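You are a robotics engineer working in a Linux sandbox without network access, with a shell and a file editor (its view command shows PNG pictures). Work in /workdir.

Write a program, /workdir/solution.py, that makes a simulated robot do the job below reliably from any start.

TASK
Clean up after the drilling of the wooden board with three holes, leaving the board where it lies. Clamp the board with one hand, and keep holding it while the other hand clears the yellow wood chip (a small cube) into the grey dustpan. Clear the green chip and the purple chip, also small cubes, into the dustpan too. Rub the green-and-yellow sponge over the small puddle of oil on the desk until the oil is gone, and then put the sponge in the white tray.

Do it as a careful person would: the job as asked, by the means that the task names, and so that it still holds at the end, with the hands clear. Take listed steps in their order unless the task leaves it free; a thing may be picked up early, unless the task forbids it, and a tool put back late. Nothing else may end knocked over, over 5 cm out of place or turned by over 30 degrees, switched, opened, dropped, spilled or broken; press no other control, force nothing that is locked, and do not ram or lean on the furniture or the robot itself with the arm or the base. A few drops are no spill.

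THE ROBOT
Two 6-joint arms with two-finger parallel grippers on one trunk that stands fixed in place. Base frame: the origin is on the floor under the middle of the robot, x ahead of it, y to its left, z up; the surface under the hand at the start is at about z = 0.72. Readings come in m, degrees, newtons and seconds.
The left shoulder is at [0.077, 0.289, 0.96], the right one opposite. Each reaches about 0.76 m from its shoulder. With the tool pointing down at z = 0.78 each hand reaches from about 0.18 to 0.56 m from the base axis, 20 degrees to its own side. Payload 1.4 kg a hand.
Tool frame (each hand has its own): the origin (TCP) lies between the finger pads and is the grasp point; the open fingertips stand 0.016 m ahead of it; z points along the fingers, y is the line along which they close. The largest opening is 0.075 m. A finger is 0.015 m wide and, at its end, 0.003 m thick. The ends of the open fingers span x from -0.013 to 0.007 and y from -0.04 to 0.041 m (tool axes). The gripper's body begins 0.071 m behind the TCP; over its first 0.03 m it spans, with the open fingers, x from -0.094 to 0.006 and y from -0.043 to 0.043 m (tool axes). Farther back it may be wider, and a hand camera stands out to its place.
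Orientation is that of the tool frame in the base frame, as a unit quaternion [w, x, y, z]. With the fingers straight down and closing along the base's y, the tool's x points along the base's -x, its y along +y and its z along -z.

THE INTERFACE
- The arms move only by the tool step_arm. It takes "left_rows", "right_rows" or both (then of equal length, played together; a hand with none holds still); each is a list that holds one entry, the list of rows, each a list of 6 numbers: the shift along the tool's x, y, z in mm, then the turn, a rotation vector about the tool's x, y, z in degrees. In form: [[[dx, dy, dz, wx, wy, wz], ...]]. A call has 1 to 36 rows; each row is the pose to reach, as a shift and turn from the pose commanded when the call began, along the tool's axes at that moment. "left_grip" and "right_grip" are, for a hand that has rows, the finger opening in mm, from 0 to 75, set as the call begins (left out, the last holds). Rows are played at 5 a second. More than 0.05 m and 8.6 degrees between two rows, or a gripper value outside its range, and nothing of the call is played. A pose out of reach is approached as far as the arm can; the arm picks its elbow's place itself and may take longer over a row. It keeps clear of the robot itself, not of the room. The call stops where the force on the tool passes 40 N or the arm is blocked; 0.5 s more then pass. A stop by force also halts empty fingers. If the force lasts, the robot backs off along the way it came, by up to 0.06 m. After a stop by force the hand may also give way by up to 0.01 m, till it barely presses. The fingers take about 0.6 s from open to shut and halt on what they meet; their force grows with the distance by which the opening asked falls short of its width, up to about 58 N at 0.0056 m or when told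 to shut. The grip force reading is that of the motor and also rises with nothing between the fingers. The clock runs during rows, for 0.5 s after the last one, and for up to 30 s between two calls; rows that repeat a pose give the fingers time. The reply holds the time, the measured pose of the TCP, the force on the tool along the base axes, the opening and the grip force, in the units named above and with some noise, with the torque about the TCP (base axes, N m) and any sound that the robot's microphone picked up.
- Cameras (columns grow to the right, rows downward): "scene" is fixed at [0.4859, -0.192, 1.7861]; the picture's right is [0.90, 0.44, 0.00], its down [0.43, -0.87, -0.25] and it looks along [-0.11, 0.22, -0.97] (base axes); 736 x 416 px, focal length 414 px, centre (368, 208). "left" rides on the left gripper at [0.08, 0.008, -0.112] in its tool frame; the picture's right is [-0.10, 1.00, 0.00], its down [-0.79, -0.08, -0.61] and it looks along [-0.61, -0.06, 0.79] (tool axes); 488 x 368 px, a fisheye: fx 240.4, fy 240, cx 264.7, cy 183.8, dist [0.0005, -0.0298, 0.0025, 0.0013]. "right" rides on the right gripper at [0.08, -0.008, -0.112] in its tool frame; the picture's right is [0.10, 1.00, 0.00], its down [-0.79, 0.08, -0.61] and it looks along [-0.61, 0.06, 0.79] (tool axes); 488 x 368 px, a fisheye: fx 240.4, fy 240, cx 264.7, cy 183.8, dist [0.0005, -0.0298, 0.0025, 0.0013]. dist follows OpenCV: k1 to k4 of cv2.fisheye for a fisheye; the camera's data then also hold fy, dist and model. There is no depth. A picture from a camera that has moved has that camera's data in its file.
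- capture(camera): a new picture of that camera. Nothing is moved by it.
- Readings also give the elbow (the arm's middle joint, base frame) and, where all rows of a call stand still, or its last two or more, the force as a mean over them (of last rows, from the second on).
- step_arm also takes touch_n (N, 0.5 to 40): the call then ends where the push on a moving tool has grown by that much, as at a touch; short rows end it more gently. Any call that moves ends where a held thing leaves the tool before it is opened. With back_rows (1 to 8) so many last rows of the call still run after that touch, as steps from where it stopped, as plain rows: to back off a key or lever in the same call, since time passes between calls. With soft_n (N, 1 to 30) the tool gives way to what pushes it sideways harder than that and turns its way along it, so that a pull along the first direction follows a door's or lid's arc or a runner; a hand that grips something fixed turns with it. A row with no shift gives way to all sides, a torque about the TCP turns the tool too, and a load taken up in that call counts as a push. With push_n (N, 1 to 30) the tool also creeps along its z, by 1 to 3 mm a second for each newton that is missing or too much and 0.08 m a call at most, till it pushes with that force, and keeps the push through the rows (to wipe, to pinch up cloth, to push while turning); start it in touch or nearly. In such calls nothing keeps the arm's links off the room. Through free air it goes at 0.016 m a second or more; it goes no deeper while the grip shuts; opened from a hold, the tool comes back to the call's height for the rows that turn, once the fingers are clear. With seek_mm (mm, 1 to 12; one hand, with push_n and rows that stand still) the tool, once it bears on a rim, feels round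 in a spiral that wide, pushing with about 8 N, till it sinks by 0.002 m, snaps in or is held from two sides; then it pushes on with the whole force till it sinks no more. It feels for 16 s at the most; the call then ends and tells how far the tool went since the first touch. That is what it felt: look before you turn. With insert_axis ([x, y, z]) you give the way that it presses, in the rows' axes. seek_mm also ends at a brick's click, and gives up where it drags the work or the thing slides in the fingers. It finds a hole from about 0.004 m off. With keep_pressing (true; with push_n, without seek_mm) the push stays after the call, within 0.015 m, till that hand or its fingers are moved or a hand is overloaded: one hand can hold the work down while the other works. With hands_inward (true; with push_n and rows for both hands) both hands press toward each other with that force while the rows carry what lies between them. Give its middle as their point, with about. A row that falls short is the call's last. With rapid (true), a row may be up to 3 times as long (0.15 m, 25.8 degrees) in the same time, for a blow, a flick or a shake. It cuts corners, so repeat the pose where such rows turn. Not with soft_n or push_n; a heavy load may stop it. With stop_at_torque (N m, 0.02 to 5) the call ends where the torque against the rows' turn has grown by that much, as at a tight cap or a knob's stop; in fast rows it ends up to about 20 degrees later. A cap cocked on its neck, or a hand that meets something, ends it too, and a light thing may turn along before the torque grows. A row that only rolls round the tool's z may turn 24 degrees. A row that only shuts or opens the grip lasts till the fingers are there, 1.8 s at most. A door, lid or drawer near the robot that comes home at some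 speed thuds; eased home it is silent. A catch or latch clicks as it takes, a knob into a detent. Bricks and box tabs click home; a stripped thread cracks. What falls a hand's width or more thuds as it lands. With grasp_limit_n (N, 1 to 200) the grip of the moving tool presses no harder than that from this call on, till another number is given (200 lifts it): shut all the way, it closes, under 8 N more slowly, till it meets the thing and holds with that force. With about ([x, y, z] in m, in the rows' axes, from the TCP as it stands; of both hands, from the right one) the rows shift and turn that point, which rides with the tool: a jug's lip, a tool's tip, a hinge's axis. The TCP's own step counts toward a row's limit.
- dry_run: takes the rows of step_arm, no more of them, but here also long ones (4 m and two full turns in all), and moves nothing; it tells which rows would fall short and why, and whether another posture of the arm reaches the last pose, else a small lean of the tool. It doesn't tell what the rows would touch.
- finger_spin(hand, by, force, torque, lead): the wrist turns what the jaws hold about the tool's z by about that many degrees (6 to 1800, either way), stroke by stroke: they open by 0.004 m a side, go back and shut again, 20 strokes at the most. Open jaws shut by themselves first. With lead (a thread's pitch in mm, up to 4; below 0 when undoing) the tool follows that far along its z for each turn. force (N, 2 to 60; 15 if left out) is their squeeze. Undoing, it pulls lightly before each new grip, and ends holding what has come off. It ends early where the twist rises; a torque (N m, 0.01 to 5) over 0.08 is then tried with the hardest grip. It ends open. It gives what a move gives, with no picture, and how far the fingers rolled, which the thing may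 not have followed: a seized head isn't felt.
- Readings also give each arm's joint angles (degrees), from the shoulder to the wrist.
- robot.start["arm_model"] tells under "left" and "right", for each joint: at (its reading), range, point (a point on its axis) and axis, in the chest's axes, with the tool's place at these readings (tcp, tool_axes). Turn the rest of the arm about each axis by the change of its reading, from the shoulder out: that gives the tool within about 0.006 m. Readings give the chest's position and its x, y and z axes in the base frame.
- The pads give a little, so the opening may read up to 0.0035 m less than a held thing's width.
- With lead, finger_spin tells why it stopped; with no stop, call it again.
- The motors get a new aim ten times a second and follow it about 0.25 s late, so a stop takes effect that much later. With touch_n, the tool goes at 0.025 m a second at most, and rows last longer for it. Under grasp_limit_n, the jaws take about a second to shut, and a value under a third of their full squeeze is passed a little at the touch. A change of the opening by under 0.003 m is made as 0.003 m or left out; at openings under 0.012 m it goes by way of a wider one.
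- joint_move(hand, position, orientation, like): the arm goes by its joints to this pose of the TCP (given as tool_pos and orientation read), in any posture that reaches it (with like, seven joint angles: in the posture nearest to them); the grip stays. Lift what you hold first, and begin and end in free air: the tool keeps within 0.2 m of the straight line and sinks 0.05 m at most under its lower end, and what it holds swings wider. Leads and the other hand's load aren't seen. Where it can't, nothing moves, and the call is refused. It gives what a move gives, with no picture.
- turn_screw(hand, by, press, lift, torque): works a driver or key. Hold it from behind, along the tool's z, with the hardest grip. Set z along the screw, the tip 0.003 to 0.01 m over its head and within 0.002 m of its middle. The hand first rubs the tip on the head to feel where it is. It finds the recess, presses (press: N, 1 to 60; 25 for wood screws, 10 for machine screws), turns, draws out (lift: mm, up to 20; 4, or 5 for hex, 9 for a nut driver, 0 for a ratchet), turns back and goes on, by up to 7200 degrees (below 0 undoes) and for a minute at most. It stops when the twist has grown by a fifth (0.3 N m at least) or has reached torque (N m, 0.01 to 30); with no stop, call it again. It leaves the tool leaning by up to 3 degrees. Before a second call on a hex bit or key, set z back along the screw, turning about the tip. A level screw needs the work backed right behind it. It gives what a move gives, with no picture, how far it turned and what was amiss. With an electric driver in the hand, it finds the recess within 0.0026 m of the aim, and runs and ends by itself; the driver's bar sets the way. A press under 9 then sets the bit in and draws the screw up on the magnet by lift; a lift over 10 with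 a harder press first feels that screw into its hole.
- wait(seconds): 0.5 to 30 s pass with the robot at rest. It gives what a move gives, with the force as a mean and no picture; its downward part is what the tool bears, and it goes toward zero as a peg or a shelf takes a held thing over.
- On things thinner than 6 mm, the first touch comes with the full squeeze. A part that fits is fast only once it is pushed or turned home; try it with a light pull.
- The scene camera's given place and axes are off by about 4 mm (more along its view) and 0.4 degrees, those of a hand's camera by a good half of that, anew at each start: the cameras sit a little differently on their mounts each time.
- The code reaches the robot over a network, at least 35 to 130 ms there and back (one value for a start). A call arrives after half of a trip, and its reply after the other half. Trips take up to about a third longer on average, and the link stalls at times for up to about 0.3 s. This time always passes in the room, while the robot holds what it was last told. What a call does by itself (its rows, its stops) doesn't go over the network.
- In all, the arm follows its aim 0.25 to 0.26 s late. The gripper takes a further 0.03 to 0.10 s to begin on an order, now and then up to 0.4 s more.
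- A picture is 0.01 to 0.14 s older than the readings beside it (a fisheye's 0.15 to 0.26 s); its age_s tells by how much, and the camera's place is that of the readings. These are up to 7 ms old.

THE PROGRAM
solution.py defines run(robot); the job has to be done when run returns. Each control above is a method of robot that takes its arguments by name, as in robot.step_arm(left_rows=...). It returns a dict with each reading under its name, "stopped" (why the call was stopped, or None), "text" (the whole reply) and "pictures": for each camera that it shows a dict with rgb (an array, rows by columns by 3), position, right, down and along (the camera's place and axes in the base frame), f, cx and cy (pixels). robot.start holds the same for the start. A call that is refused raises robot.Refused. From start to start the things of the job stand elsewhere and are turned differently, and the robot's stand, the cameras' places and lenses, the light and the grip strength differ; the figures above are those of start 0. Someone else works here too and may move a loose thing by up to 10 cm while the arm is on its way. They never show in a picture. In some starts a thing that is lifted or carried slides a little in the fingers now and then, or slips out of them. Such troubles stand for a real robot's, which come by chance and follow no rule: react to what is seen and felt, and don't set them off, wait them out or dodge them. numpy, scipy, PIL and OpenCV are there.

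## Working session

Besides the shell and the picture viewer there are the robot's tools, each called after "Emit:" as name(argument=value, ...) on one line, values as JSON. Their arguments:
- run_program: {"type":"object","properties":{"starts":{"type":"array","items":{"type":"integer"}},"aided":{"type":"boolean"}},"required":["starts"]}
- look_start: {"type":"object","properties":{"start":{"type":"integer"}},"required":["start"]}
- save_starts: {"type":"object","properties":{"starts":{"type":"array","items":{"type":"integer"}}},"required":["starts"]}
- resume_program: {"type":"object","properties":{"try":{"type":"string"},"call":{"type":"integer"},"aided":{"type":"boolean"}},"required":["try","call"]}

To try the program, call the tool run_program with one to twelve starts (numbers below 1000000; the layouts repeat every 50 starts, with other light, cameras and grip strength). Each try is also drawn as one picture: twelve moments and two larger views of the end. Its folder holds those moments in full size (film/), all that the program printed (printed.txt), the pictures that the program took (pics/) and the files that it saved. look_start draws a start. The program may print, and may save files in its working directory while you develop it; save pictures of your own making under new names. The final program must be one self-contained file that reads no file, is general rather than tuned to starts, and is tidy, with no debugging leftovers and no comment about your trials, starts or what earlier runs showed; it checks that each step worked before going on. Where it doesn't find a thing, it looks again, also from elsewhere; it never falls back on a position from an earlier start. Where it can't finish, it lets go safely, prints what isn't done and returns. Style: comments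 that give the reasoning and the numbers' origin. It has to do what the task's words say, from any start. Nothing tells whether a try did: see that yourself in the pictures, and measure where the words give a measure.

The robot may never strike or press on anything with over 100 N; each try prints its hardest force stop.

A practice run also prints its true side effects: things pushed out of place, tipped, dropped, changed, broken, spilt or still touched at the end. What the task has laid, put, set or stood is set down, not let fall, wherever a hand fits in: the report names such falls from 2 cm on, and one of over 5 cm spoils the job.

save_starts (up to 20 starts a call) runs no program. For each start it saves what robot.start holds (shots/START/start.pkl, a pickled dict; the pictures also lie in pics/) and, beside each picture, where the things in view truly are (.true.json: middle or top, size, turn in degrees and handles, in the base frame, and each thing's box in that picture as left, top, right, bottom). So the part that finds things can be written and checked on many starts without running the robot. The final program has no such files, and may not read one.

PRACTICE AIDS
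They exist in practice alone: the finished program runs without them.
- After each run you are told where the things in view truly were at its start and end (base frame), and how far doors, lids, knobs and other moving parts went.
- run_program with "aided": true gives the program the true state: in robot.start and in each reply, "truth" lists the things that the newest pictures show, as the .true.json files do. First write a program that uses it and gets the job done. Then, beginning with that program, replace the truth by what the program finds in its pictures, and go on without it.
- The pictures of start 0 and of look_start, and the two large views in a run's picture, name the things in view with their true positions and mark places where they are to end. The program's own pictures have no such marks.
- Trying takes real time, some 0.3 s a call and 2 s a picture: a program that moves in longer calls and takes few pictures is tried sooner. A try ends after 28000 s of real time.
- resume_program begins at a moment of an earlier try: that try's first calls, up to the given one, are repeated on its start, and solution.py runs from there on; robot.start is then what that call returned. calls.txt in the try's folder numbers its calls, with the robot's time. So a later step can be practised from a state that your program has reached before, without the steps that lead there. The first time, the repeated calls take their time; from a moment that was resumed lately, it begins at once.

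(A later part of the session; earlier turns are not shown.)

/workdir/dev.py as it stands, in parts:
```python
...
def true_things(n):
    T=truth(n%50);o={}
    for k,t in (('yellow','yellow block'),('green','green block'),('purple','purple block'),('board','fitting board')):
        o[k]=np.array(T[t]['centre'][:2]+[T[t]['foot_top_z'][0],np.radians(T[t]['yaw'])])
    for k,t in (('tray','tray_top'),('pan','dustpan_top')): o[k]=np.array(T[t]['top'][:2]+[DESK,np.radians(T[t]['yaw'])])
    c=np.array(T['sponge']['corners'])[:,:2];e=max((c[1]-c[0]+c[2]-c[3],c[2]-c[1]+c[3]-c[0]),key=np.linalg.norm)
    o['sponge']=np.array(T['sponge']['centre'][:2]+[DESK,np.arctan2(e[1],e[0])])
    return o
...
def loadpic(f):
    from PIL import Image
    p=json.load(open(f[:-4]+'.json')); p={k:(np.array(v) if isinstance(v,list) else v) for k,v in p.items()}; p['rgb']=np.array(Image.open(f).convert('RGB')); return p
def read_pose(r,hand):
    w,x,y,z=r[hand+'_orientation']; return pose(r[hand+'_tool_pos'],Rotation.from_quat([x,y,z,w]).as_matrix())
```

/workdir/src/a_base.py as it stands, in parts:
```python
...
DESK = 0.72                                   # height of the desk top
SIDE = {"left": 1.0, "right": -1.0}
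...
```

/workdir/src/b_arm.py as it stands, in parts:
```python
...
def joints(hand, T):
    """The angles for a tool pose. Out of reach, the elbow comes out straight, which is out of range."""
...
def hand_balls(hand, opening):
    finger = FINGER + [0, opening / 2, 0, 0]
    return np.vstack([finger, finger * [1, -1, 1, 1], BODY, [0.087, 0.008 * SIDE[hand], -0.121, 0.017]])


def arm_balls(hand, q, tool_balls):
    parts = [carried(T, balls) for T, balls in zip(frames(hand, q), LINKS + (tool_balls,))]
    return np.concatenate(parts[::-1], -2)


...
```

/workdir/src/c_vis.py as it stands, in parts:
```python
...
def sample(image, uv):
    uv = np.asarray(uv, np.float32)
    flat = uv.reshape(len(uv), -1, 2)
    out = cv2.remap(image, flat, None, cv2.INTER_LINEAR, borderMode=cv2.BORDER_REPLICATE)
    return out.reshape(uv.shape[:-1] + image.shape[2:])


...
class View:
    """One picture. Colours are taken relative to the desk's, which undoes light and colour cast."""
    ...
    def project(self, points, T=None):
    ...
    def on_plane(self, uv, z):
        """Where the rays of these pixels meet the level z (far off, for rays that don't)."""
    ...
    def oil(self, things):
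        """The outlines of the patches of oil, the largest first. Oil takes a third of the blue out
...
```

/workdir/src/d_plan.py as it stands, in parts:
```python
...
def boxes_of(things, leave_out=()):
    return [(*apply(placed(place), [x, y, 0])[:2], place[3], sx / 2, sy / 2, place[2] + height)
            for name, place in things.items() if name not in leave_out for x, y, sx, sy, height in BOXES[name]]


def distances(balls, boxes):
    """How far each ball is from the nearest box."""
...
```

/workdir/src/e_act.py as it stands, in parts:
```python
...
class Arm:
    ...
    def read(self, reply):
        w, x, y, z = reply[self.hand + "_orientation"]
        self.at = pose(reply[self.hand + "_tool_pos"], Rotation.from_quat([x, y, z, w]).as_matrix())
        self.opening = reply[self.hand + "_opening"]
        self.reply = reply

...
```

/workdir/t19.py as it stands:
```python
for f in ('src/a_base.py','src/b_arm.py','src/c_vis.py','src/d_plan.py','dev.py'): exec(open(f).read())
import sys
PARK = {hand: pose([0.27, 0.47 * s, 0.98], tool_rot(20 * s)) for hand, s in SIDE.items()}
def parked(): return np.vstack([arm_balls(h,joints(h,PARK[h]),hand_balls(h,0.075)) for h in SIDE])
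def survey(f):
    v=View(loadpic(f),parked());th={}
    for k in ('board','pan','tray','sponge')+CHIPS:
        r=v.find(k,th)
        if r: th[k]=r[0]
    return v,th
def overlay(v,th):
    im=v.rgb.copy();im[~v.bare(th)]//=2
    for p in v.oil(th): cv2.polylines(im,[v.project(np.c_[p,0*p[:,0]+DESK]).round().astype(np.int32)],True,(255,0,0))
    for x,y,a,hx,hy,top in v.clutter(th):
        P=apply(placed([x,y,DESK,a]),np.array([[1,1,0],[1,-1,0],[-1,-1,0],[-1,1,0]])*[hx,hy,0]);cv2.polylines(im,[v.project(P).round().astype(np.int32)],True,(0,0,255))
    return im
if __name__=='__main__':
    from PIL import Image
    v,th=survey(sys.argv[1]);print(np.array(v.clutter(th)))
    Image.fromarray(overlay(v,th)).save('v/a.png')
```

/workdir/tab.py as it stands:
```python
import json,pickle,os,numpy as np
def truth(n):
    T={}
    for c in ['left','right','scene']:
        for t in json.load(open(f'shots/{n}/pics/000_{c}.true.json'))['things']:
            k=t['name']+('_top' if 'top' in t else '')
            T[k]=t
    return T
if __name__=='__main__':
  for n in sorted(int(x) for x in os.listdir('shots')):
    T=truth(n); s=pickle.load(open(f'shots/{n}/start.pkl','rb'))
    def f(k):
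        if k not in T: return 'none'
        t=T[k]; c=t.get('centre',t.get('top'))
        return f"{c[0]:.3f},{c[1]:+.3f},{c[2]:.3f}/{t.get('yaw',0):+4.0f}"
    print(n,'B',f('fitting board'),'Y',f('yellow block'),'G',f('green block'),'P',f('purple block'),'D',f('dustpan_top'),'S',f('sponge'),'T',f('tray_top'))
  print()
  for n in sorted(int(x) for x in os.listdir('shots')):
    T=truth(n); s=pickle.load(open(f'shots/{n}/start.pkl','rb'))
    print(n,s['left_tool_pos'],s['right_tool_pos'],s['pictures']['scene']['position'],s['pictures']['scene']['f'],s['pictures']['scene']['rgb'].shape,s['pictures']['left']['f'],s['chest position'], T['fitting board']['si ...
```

```bash
cd /workdir && cat runs/011_start5/printed.txt | cut -c1-200; ls runs/011_start5/pics; cat dev.py t14.py mont.py
```

```text
  4.8 l n21 at [0.271 0.471 0.979] e [ 0.9  0.8 -1. ] 0.3 F [ 3.  3. -0.] o 75.0 g 0.0  
  7.6 r n11 at [ 0.27  -0.47   0.984] e [-0.3  0.1  3.8] 0.7 F [-1.  1.  1.] o 75.0 g 0.0  
survey {'board': [0.479, -0.037, 0.72, 180.628], 'pan': [0.458, 0.222, 0.72, 357.284], 'tray': [0.356, -0.262, 0.72, 66.16], 'sponge': [0.536, -0.301, 0.72, 97.657], 'yellow': [0.478, 0.033, 0.746, 46
oil [ 0.3523056 -0.0794099] [0.05221483 0.03956917]
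  13.4 r n21 at [ 0.533 -0.311  0.801] e [-3.7 -3.7  3.4] 0.6 F [-5.  0.  1.] o 75.0 g 0.1 {'right_grip': 75.0} 
sight sponge [-3.2 -5.9 -0.  -3. ] dz 2.4 tilt [ 0.2 -3.9 -0. ] [0.87 1.  ]
  14.9 r n3 at [ 0.537 -0.312  0.795] e [ 0.  -2.   3.4] 0.4 F [-7.  0.  1.] o 75.0 g 0.1  
  16.3 r n4 at [ 0.534 -0.312  0.768] e [ 1.3 -0.8  3.9] 0.3 F [ 1. -1.  2.] o 75.0 g 0.0  
  17.3 r n2 at [ 0.533 -0.313  0.764] e [1.3 0.1 0.4] 0.3 F [2. 0. 1.] o 75.0 g 0.1  
sight sponge [-1.5 -8.  -0.  -3.3] dz 2.7 tilt [-0.1 -5.1 -0. ] [0.75 1.  ]
  18.5 r n2 at [ 0.534 -0.314  0.77 ] e [0.3 1.5 3.2] 0.5 F [-4.  1.  1.] o 75.0 g 0.0  
  19.5 r n2 at [ 0.536 -0.315  0.768] e [1.1 2.2 4.1] 0.3 F [-4.  1.  2.] o 75.0 g 0.0  
  20.7 r n3 at [ 0.537 -0.317  0.748] e [3.3 1.1 7.1] 0.5 F [-1.  1.  1.] o 75.0 g 0.0  
  21.7 r n2 at [ 0.534 -0.316  0.743] e [2.7 0.5 5.3] 0.5 F [-1.  0.  1.] o 75.0 g 0.1  
final error [-0.6 -0.6 -1.9] 0.1
  23.9 r n1 at [ 0.534 -0.316  0.742] e [2.8 0.5 4.9] 0.5 F [-1. -0.  2.] o 44.5 g 6.8 {'grasp_limit_n': 30, 'right_grip': 44.0} 
  25.9 r n7 at [ 0.532 -0.315  0.785] e [-3.   0.3 -9.8] 1.4 F [ 3. -0. -1.] o 44.5 g 6.2  
  30.8 r n20 at [ 0.349 -0.076  0.802] e [2.6 2.9 4.7] 0.9 F [ 2. -1.  2.] o 44.5 g 6.3  
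  32.4 r n5 at [ 0.346 -0.081  0.754] e [2.1 1.5 3.7] 0.7 F [-0. -1.  1.] o 44.5 g 6.4  
  33.4 r n2 at [ 0.345 -0.081  0.754] e [0.7 0.1 2. ] 0.4 F [-2. -1.  2.] o 44.5 g 6.3  
  35.6 r n8 at [ 0.346 -0.08   0.739] e [  2.2   1.4 -12.7] 0.6 F [-2.  0.  3.] o 44.5 g 6.2 {'push_n': 2, 'insert_axis': [0.3367720368004868, 0.009838626696812472, 0.9415348096202151]} 
[ 0.13368819 -0.09010267 -8.37086578]
  37.4 r n6 at [ 0.352 -0.094  0.736] e [ 5.6 10.8 -2.8] 2.0 F [ 3.  4. -0.] o 44.5 g 6.3  
  39.2 r n6 at [ 0.34  -0.065  0.737] e [ -6.  -10.4  -2. ] 2.3 F [-5. -4.  4.] o 44.5 g 6.2  
  41.0 r n6 at [ 0.352 -0.095  0.736] e [ 6.1  9.5 -3.1] 2.0 F [ 4.  5. -2.] o 44.5 g 6.3  
  42.8 r n6 at [ 0.342 -0.065  0.737] e [ -4.3 -10.3  -2.3] 2.2 F [-5. -6.  5.] o 44.5 g 6.4  
  44.6 r n6 at [ 0.353 -0.095  0.736] e [ 6.8  9.1 -2.9] 1.9 F [ 3.  3. -1.] o 44.5 g 6.3  
  46.5 r n6 at [ 0.342 -0.066  0.736] e [ -4.  -11.3  -2.5] 2.3 F [-3. -4.  3.] o 44.5 g 6.9  
  48.6 r n7 at [ 0.349 -0.069  0.791] e [-0.9 -0.7 -9.3] 0.7 F [ 2.  3. -2.] o 44.5 g 6.2  
  51.4 r n11 at [ 0.348 -0.179  0.819] e [ 0.6  0.1 -7.7] 0.6 F [ 3.  3. -1.] o 44.5 g 6.7  
oil []
  54.4 r n10 at [ 0.342 -0.081  0.802] e [-3.6 -1.9  4.4] 0.7 F [-3. -4.  1.] o 44.5 g 6.5  
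  56.0 r n5 at [ 0.349 -0.076  0.758] e [-0.8  1.   7.5] 0.7 F [ 0. -1.  1.] o 44.5 g 6.0  
  57.0 r n2 at [ 0.346 -0.08   0.754] e [-1.3  0.7  6.5] 0.8 F [0. 1. 1.] o 44.5 g 6.4  
  59.2 r n8 at [ 0.347 -0.078  0.739] e [ 0.3  2.  -8.9] 0.7 F [ 0. -0.  3.] o 44.5 g 6.6 {'push_n': 2, 'insert_axis': [0.3482276946450293, 0.009151608104984232, 0.9373653080583385]} 
[ 1.13368819  1.00989733 -8.37086578]
  61.0 r n6 at [ 0.353 -0.088  0.733] e [ 5.8 15.7 -5.8] 3.1 F [2. 5. 1.] o 44.5 g 6.1 {'push_n': 2, 'insert_axis': [0.3482276946450293, 0.009151608104984232, 0.9373653080583385]} 
  62.8 r n6 at [ 0.35  -0.076  0.732] e [  2.4 -22.1  -7.4] 4.9 F [-4. -7.  9.] o 44.5 g 7.3 {'push_n': 2, 'insert_axis': [0.3482276946450293, 0.009151608104984232, 0.9373653080583385]} 
  64.6 r n6 at [ 0.354 -0.085  0.73 ] e [ 7.2 18.2 -8.5] 3.5 F [1. 5. 3.] o 44.5 g 6.2 {'push_n': 2, 'insert_axis': [0.3482276946450293, 0.009151608104984232, 0.9373653080583385]} 
  66.4 r n6 at [ 0.35  -0.075  0.731] e [  2.9 -21.7  -8. ] 5.0 F [-5. -8. 10.] o 44.5 g 6.4 {'push_n': 2, 'insert_axis': [0.3482276946450293, 0.009151608104984232, 0.9373653080583385]} 
  68.2 r n6 at [ 0.355 -0.084  0.73 ] e [ 7.7 19.5 -8.5] 3.8 F [2. 4. 2.] o 44.5 g 6.8 {'push_n': 2, 'insert_axis': [0.3482276946450293, 0.009151608104984232, 0.9373653080583385]} 
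  70.0 r n6 at [ 0.351 -0.075  0.731] e [  3.6 -21.3  -7.8] 4.9 F [-4. -8.  9.] o 44.5 g 6.5 {'push_n': 2, 'insert_axis': [0.3482276946450293, 0.009151608104984232, 0.9373653080583385]} 
  72.2 r n7 at [ 0.34  -0.059  0.782] e [ -2.2  -1.  -23.2] 0.8 F [ 4.  4. -3.] o 44.5 g 6.5  
  75.2 r n12 at [ 0.346 -0.178  0.82 ] e [ -2.7   0.3 -20.6] 0.7 F [ 3.  2. -1.] o 44.5 g 6.4  
oil [(3, array([ 0.2822171, -0.2604349], dtype=float32))]
  78.2 r n10 at [ 0.345 -0.083  0.801] e [-1.5 -3.3  3.8] 0.5 F [-3. -4.  1.] o 44.5 g 6.3  
put 1.3703821862389316
  81.6 r n14 at [ 0.355 -0.268  0.826] e [ 1.4 -0.7  5.1] 0.5 F [0. 0. 1.] o 44.5 g 6.7  
sight tray [-21.7 -12.6   0.   -2.6] dz 5.8 tilt [ 1.2  0.7 -0. ] [0.77 0.69]
  83.2 r n4 at [ 0.331 -0.28   0.811] e [ 0.7 -0.4  0.7] 0.8 F [ 6.  0. -1.] o 44.5 g 6.6  
  85.0 r n6 at [ 0.333 -0.282  0.757] e [ 2.3 -1.6  4.2] 0.5 F [1. 1. 2.] o 44.5 g 6.6  
  86.1 r n2 at [ 0.331 -0.282  0.753] e [ 2.3 -3.2  3.9] 0.2 F [3. 1. 1.] o 44.5 g 6.1  
  87.8 r n4 at [ 0.332 -0.28   0.743] e [ 3.2 -2.8  5.4] 0.5 F [ 3. -0. -1.] o 44.5 g 6.5 {'touch_n': 4} stopped in row 4 (right hand): the force on the tool changed by as much as was asked; the comma
set at [ 0.9  0.4 -2.5]
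  88.8 r n1 at [ 0.33  -0.28   0.743] e [-2.   0.2 -0.2] 0.6 F [ 0.  0. -0.] o 68.3 g 0.0 {'grasp_limit_n': 200, 'right_grip': 68.0} 
  91.2 r n9 at [ 0.325 -0.281  0.813] e [-5.9 -0.6 -2.2] 1.1 F [ 0. -0. -3.] o 68.3 g 0.0  
  95.0 r n16 at [ 0.27  -0.467  0.981] e [0.4 2.6 0.8] 0.6 F [-3.  2. -2.] o 68.3 g 0.0  
survey {'board': [0.479, -0.037, 0.72, 180.605], 'pan': [0.458, 0.222, 0.72, 357.285], 'tray': [0.352, -0.261, 0.72, 65.046], 'sponge': [0.342, -0.27, 0.724, 66.174], 'yellow': [0.478, 0.033, 0.746, 4
000_left.json
000_left.png
000_right.json
000_right.png
000_scene.json
000_scene.png
004_scene.json
004_scene.png
007_right.json
007_right.png
011_right.json
011_right.png
033_right.json
033_right.png
037_right.json
037_right.png
051_right.json
051_right.png
055_right.json
055_right.png
059_right.json
059_right.png
070_scene.json
070_scene.png
import pickle,glob,json,time
from tab import truth
from mont import mont
np.set_printoptions(precision=3,suppress=True,linewidth=170)
def true_things(n):
    T=truth(n%50);o={}
    for k,t in (('yellow','yellow block'),('green','green block'),('purple','purple block'),('board','fitting board')):
        o[k]=np.array(T[t]['centre'][:2]+[T[t]['foot_top_z'][0],np.radians(T[t]['yaw'])])
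    for k,t in (('tray','tray_top'),('pan','dustpan_top')): o[k]=np.array(T[t]['top'][:2]+[DESK,np.radians(T[t]['yaw'])])
    c=np.array(T['sponge']['corners'])[:,:2];e=max((c[1]-c[0]+c[2]-c[3],c[2]-c[1]+c[3]-c[0]),key=np.linalg.norm)
    o['sponge']=np.array(T['sponge']['centre'][:2]+[DESK,np.arctan2(e[1],e[0])])
    return o
def draw(view,T,things,s=1):
    im=cv2.resize(view.rgb,None,fx=s,fy=s,interpolation=cv2.INTER_CUBIC)
    for n,p in things.items():
        E,_=outline(n,p,T[:3,3])
        for a,b in E:
            P=a+np.linspace(0,1,max(2,int(np.linalg.norm(b-a)/0.005)))[:,None]*(b-a)
            for u in view.project(apply(placed(p),P),T): cv2.circle(im,tuple(int(round(v)) for v in (u+0.5)*s-0.5),0 if s<2 else 1,(255,0,0),-1)
    return im
def loadpic(f):
    from PIL import Image
    p=json.load(open(f[:-4]+'.json')); p={k:(np.array(v) if isinstance(v,list) else v) for k,v in p.items()}; p['rgb']=np.array(Image.open(f).convert('RGB')); return p
def read_pose(r,hand):
    w,x,y,z=r[hand+'_orientation']; return pose(r[hand+'_tool_pos'],Rotation.from_quat([x,y,z,w]).as_matrix())
for f in ('src/a_base.py','src/b_arm.py','src/c_vis.py','src/d_plan.py','dev.py'): exec(open(f).read())
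import sys
def desc(T,place):
    R=T[:3,:3];y=R[:,1];h=np.degrees(np.arctan2(-y[0],y[1]));M=turn(2,-np.radians(h))@R
    p=apply(inv(placed(place)),T[:3,3])*1000
    return f"h{h:+.0f} l{np.degrees(np.arctan2(M[0,2],-M[2,2])):.0f} c{np.degrees(np.arcsin(y[2])):.0f} rel{(h-np.degrees(place[3])+45)%90-45:+.0f} ({p[0]:.0f},{p[1]:.0f},{p[2]:.0f})"
if __name__=='__main__':
 for n in [int(a) for a in sys.argv[1:]] or range(50):
    th=true_things(n);t0=time.time()
    for holder in ('right','left'):
        hand=OTHER[holder]
        C=clamps(holder,th['board'],FIXED+boxes_of(th),FIXED+boxes_of(th,['board']))
        P=grasps(hand,'yellow',th['yellow'],FIXED+boxes_of(th,['yellow']))
        if not C or not P: print(n,holder,'none',len(C),len(P));continue
        g=gaps(np.array([p.balls for p in P]),np.array([c.balls for c in C]))
        tot=np.array([p.cost for p in P])[:,None]+[c.cost for c in C]+crowding(g)
        i,j=np.unravel_index(tot.argmin(),g.shape)
        if not np.isfinite(tot[i,j]): print(n,holder,'crowded',round(g.max()*1000));continue
        S=placings(hand,'yellow',inv(P[i].T)@placed(th['yellow']),pan_spots(th['pan']),FIXED+boxes_of(th,['yellow']),0.075,200)
        sc=min([s.cost+crowding(gaps(s.balls[None],C[j].balls[None])[0,0]) for s in S]+[np.inf])
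        print(f"{n} {holder} tot {tot[i,j]:.1f} gap {g[i,j]*1000:.0f} | C {C[j].cost:.1f} {desc(C[j].T,th['board'])} | P {P[i].cost:.1f} {desc(P[i].T,th['yellow'])} | put {sc:.1f} {time.time()-t0:.1f}s",flush=True)
        if tot[i,j]+sc<3: break
import sys
from PIL import Image, ImageDraw
def mont(files,out,cols=3,scale=1.0):
    ims=[Image.open(f).convert('RGB') if isinstance(f,str) else Image.fromarray(f) for f in files]
    ims=[i.resize((int(i.width*scale),int(i.height*scale)),Image.LANCZOS) for i in ims]
    w=max(i.width for i in ims);h=max(i.height for i in ims)
    W=Image.new('RGB',(w*cols,h*((len(ims)+cols-1)//cols)))
    for k,i in enumerate(ims):
        if isinstance(files[k],str): ImageDraw.Draw(i).text((3,3),files[k].split('/')[-1],fill=(255,255,0))
        W.paste(i,((k%cols)*w,(k//cols)*h))
    W.save(out)
if __name__=='__main__':
    mont(sys.argv[4:],sys.argv[1],int(sys.argv[2]),float(sys.argv[3]))
```

View /workdir/start0/pics/000_scene.png

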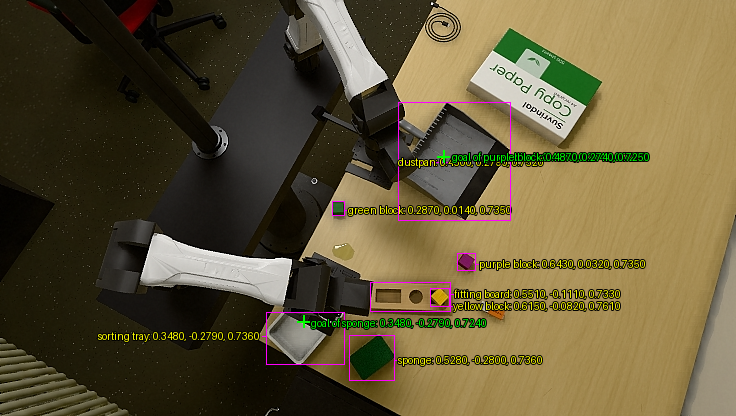

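```bash
cd /workdir && python3 mont.py v/a.png 3 0.9 runs/011_start5/pics/033_right.png runs/011_start5/pics/037_right.png runs/011_start5/pics/059_right.png; cat runs/011_start5/calls.txt | head -20; python3 -c "
from tab import truth
import json
print(json.dumps(truth(0),indent=0)[:3500])"
```

```text
1 4.8 s step_arm
2 7.6 s step_arm
3 7.7 s capture
4 13.4 s step_arm
5 13.5 s capture
6 14.9 s step_arm
7 16.3 s step_arm
8 17.3 s step_arm
9 17.4 s capture
10 18.5 s step_arm
11 19.5 s step_arm
12 20.7 s step_arm
13 21.7 s step_arm
14 23.9 s step_arm
15 25.9 s step_arm
16 30.8 s step_arm
17 32.4 s step_arm
18 33.4 s step_arm
19 35.6 s step_arm
20 37.4 s step_arm
{
"fitting board": {
"name": "fitting board",
"centre": [
0.551,
-0.111,
0.733
],
"size": [
0.064,
0.2,
0.026
],
"yaw": 114.0,
"tilt": 0,
"foot_top_z": [
0.72,
0.746
],
"box": [
370,
282,
450,
311
]
},
"yellow block": {
"name": "yellow block",
"centre": [
0.615,
-0.082,
0.761
],
"size": [
0.03,
0.03,
0.03
],
"yaw": 159.0,
"tilt": 0,
"foot_top_z": [
0.746,
0.776
],
"box": [
430,
288,
449,
306
]
},
"dustpan_top": {
"name": "dustpan",
"top": [
0.487,
0.274,
0.725
],
"size": [
0.143,
0.202
],
"yaw": -8.0
},
"green block": {
"name": "green block",
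"centre": [
0.287,
0.014,
0.735
],
"size": [
0.03,
0.03,
0.03
],
"yaw": 118.0,
"tilt": 0,
"foot_top_z": [
0.72,
0.75
],
"box": [
332,
201,
344,
215
]
},
"purple block": {
"name": "purple block",
"centre": [
0.643,
0.032,
0.735
],
"size": [
0.03,
0.03,
0.03
],
"yaw": 80.0,
"tilt": 0,
"foot_top_z": [
0.72,
0.75
],
"box": [
457,
253,
475,
270
]
},
"sponge": {
"name": "sponge",
"centre": [
0.528,
-0.28,
0.736
],
"corners": [
[
0.533,
-0.334,
0.737
],
[
0.576,
-0.255,
0.749
],
[
0.523,
-0.227,
0.737
],
[
0.48,
-0.305,
0.723
]
],
"top_z": 0.752,
"box": [
349,
335,
394,
380
]
},
"tray_top": {
"name": "tray",
"top": [
0.348,
-0.279,
0.724
],
"size": [
0.146,
0.096
],
"yaw": 75.0
},
"sorting tray": {
"name": "sorting tray",
"centre": [
0.348,
-0.279,
0.736
],
"size": [
0.16,
0.11,
0.032
],
"yaw": 75.0,
"tilt": 0,
"foot_top_z": [
0.72,
0.752
],
"box": [
266,
312,
344,
364
]
},
"dustpan": {
"name": "dustpan",
"centre": [
0.45,
0.279,
0.752
],
"size": [
0.343,
0.245,
0.064
],
"yaw": -8.0,
"tilt": 0,
"foot_top_z": [
0.72,
0.784
],
"handles": [
[
0.332,
0.295,
0.769
]
],
"box": [
398,
102,
510,
220
]
}
}
```

View /workdir/v/a.png

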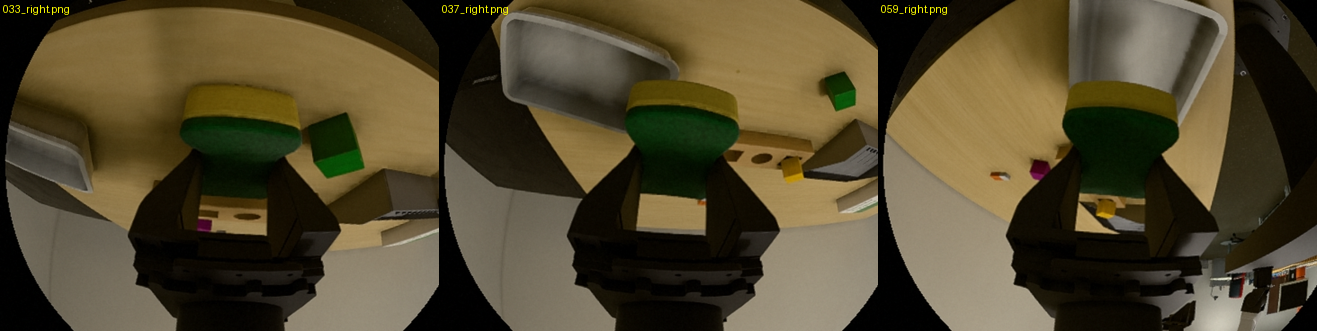

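```bash
cd /workdir && cat t22.py && python3 t22.py runs/011_start5 0.352 -0.08 004_scene 037_right 055_right 070_scene 2>&1 | tail -3
```

```text
exec(open('t19.py').read().split("if __name__")[0])
from PIL import Image
d=sys.argv[1];cx,cy=float(sys.argv[2]),float(sys.argv[3]);tiles=[]
for f in sys.argv[4:]:
    v=View(loadpic(glob.glob(f'{d}/pics/{f}*.png')[0]))
    X,Y=np.meshgrid(np.arange(cx+.06,cx-.06,-0.0005)[:240],np.arange(cy+.06,cy-.06,-0.0005)[:240],indexing='ij')
    im=sample(v.rgb,v.project(np.stack([X,Y,0*X+DESK],-1))).copy();im[120,::4]=255;im[::4,120]=255
    cv2.putText(im,f,(3,14),0,0.5,(255,0,0));tiles.append(im)
while len(tiles)%6: tiles.append(0*tiles[0])
Image.fromarray(np.vstack([np.hstack(tiles[i:i+6]) for i in range(0,len(tiles),6)])).save('v/a.png')
```

View /workdir/v/a.png

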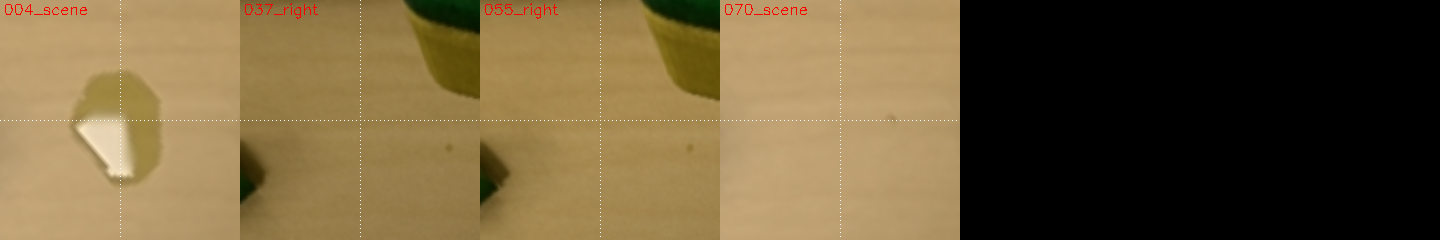

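```bash
cd /workdir && python3 - <<'E'
exec(open('t19.py').read().split("if __name__")[0])
from PIL import Image
d='runs/011_start5';cx,cy=0.352,-0.095;tiles=[]
for f in ['000_scene','004_scene','070_scene','000_right','000_left','007_right','037_right','055_right']:
    v=View(loadpic(glob.glob(f'{d}/pics/{f}*.png')[0]))
    X,Y=np.meshgrid(np.linspace(cx+.06,cx-.06,300),np.linspace(cy+.06,cy-.06,300),indexing='ij')
    im=sample(v.rgb,v.project(np.stack([X,Y,0*X+DESK],-1))).astype(float)
    im=np.clip((im-np.median(im,(0,1)))*3+140,0,255).astype(np.uint8).copy()
    cv2.putText(im,f,(3,14),0,0.5,(255,0,0));tiles.append(im)
Image.fromarray(np.vstack([np.hstack(tiles[i:i+4]) for i in range(0,len(tiles),4)])).save('v/a.png')
E
```

```text
(no output)
```

View /workdir/v/a.png

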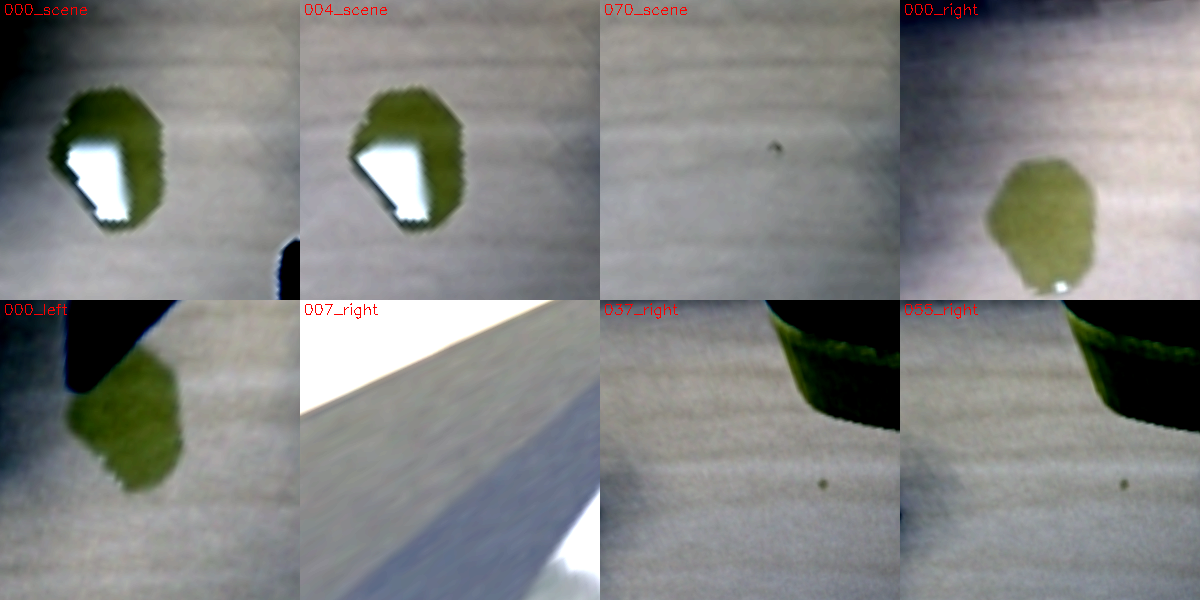

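```bash
cd /workdir && cat t19.py; cat t17.py | head -30; python3 - <<'E'
for f in ('src/a_base.py','src/b_arm.py','src/c_vis.py','src/d_plan.py','dev.py'): exec(open(f).read())
out=[]
for n in range(50):
    r=pickle.load(open(f'shots/{n}/start.pkl','rb')); th=true_things(n)
    balls=np.vstack([arm_balls(h,joints(h,read_pose(r,h)),hand_balls(h,0.075)) for h in SIDE])
    v=View(r['pictures']['scene'],balls)
    o=v.oil(th)
    if not o or cv2.contourArea(o[0])<4e-4: continue
    m=(o[0].min(0)+o[0].max(0))/2
    d={k:distances(np.array([[*m,DESK,0]]),boxes_of({k:th[k]}))[0] for k in ('board','tray','pan')}
    out.append((n,*np.round(m,2),*[round(d[k]*1000) for k in d],round(cv2.minEnclosingCircle(o[0])[1]*1000)))
print(len(out)); a=np.array(out); print(a.min(0),a.max(0)); print(np.sort(a[:,3])[:10],np.sort(a[:,4])[:10])
E
```

```text
for f in ('src/a_base.py','src/b_arm.py','src/c_vis.py','src/d_plan.py','dev.py'): exec(open(f).read())
import sys
PARK = {hand: pose([0.27, 0.47 * s, 0.98], tool_rot(20 * s)) for hand, s in SIDE.items()}
def parked(): return np.vstack([arm_balls(h,joints(h,PARK[h]),hand_balls(h,0.075)) for h in SIDE])
def survey(f):
    v=View(loadpic(f),parked());th={}
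    for k in ('board','pan','tray','sponge')+CHIPS:
        r=v.find(k,th)
        if r: th[k]=r[0]
    return v,th
def overlay(v,th):
    im=v.rgb.copy();im[~v.bare(th)]//=2
    for p in v.oil(th): cv2.polylines(im,[v.project(np.c_[p,0*p[:,0]+DESK]).round().astype(np.int32)],True,(255,0,0))
    for x,y,a,hx,hy,top in v.clutter(th):
        P=apply(placed([x,y,DESK,a]),np.array([[1,1,0],[1,-1,0],[-1,-1,0],[-1,1,0]])*[hx,hy,0]);cv2.polylines(im,[v.project(P).round().astype(np.int32)],True,(0,0,255))
    return im
if __name__=='__main__':
    from PIL import Image
    v,th=survey(sys.argv[1]);print(np.array(v.clutter(th)))
    Image.fromarray(overlay(v,th)).save('v/a.png')
for f in ('src/a_base.py','src/b_arm.py','src/c_vis.py','src/d_plan.py','dev.py'): exec(open(f).read())
from PIL import Image
items=[(n,*pickle.load(open(f'runs/007_start{n}/log.pkl','rb'))) for n in (1,2,6,9,15,23)]
for n in range(50):
    s=pickle.load(open(f'shots/{n}/start.pkl','rb'));items.append((n,s,s['pictures']['scene']))
def armballs(r): return np.vstack([arm_balls(h,joints(h,read_pose(r,h)),hand_balls(h,0.075)) for h in SIDE])
if __name__=='__main__':
  tiles=[]
  for k,(n,r,pic) in enumerate(items):
    v=View(pic,armballs(r));th=true_things(n)
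    for nm in th:
        f=v.find(nm,th,th[nm])
        if f and np.linalg.norm(f[0][:2]-th[nm][:2])<0.03: th[nm]=f[0]
    oil=v.oil(th);D=[];cl=v.clutter(th)
    if k<6: print(n,[round(cv2.contourArea(p)*1e6) for p in oil[:3]],' '.join(f'{a}/{b:.2f}/{c:.2f}' for a,b,c in D if a>300),len(cl))
    im=v.rgb.copy();im[~v.bare(th)]//=2
    for p in oil: cv2.polylines(im,[v.project(np.c_[p,0*p[:,0]+DESK]).round().astype(np.int32)],True,(255,0,0))
    for x,y,a,hx,hy,top in cl:
        P=apply(placed([x,y,DESK,a]),np.array([[1,1,0],[1,-1,0],[-1,-1,0],[-1,1,0]])*[hx,hy,0]);cv2.polylines(im,[v.project(P).round().astype(np.int32)],True,(0,0,255))
    tiles.append(im[:,150:650])
  Image.fromarray(np.vstack([np.hstack(tiles[i:i+3]) for i in (0,3)])).save('v/pud.png')
43
[  0.     0.29  -0.37  71.    57.   141.    19.  ] [ 49.     0.51  -0.03 170.   161.   400.    54.  ]
[71. 76. 77. 79. 80. 83. 83. 86. 90. 90.] [57. 67. 69. 73. 77. 79. 80. 83. 86. 86.]
```

```bash
cd /workdir && python3 - <<'E'
exec(open('t19.py').read().split("if __name__")[0])
from PIL import Image
tiles=[]
def tile(v,cx,cy,tag):
    X,Y=np.meshgrid(np.linspace(cx+.06,cx-.06,120),np.linspace(cy+.06,cy-.06,120),indexing='ij')
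    uv=v.project(np.stack([X,Y,0*X+DESK],-1))
    t=sample((v.blue+1.2*v.red).astype(np.float32),uv); t=t-np.median(t)
    b=sample(v.blue.astype(np.float32),uv); b=b-np.median(b)
    print(tag,'tint',np.percentile(t,[0,0.1,1,16,84]).round(3),'blue',np.percentile(b,[0,.1,1,16,84]).round(3))
    tiles.append(cv2.resize(np.clip(t*500+160,0,255).astype(np.uint8),None,fx=2,fy=2))
for f in ('037_right','055_right'):
    tile(View(loadpic(f'runs/011_start5/pics/{f}.png')),0.352,-0.085,f)
for n in range(0,50,5):
    r=pickle.load(open(f'shots/{n}/start.pkl','rb'))
    v=View(r['pictures']['left']); p=v.on_plane([200,60],DESK)
    tile(v,0.36,0.03,n)
Image.fromarray(np.vstack([np.hstack(tiles[i:i+6]) for i in range(0,len(tiles),6)])).save('v/a.png')
E
```

```text
037_right tint [-3.466 -3.364 -2.987 -0.042  0.021] blue [-1.551 -1.511 -1.416 -0.05   0.028]
055_right tint [-3.475 -3.382 -2.983 -0.053  0.021] blue [-1.607 -1.551 -1.383 -0.063  0.028]
0 tint [-3.182 -1.595 -0.125 -0.073  0.039] blue [-1.394 -0.774 -0.142 -0.085  0.049]
5 tint [-4.627 -4.536 -4.323 -0.098  0.194] blue [-2.065 -1.965 -1.812 -0.108  0.216]
10 tint [-4.671 -4.547 -4.186 -0.082  0.039] blue [-2.01  -1.856 -1.627 -0.098  0.048]
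15 tint [-4.608 -4.402 -4.108 -0.238  0.097] blue [-1.998 -1.811 -1.46  -0.259  0.111]
20 tint [-0.407 -0.396 -0.359 -0.079  0.044] blue [-0.465 -0.445 -0.4   -0.087  0.057]
25 tint [-5.051 -4.951 -4.687 -0.339  0.044] blue [-2.185 -2.129 -2.018 -0.339  0.048]
30 tint [-5.035 -4.96  -4.74  -0.142  0.034] blue [-2.236 -2.118 -1.992 -0.156  0.039]
35 tint [-4.805 -4.358 -4.026 -0.126  0.061] blue [-2.049 -1.875 -1.423 -0.149  0.064]
40 tint [-4.288 -4.213 -4.062 -0.202  0.104] blue [-2.05  -1.963 -1.422 -0.148  0.121]
45 tint [-3.699 -3.671 -3.569 -0.12   0.024] blue [-1.881 -1.75  -1.424 -0.13   0.03 ]
```

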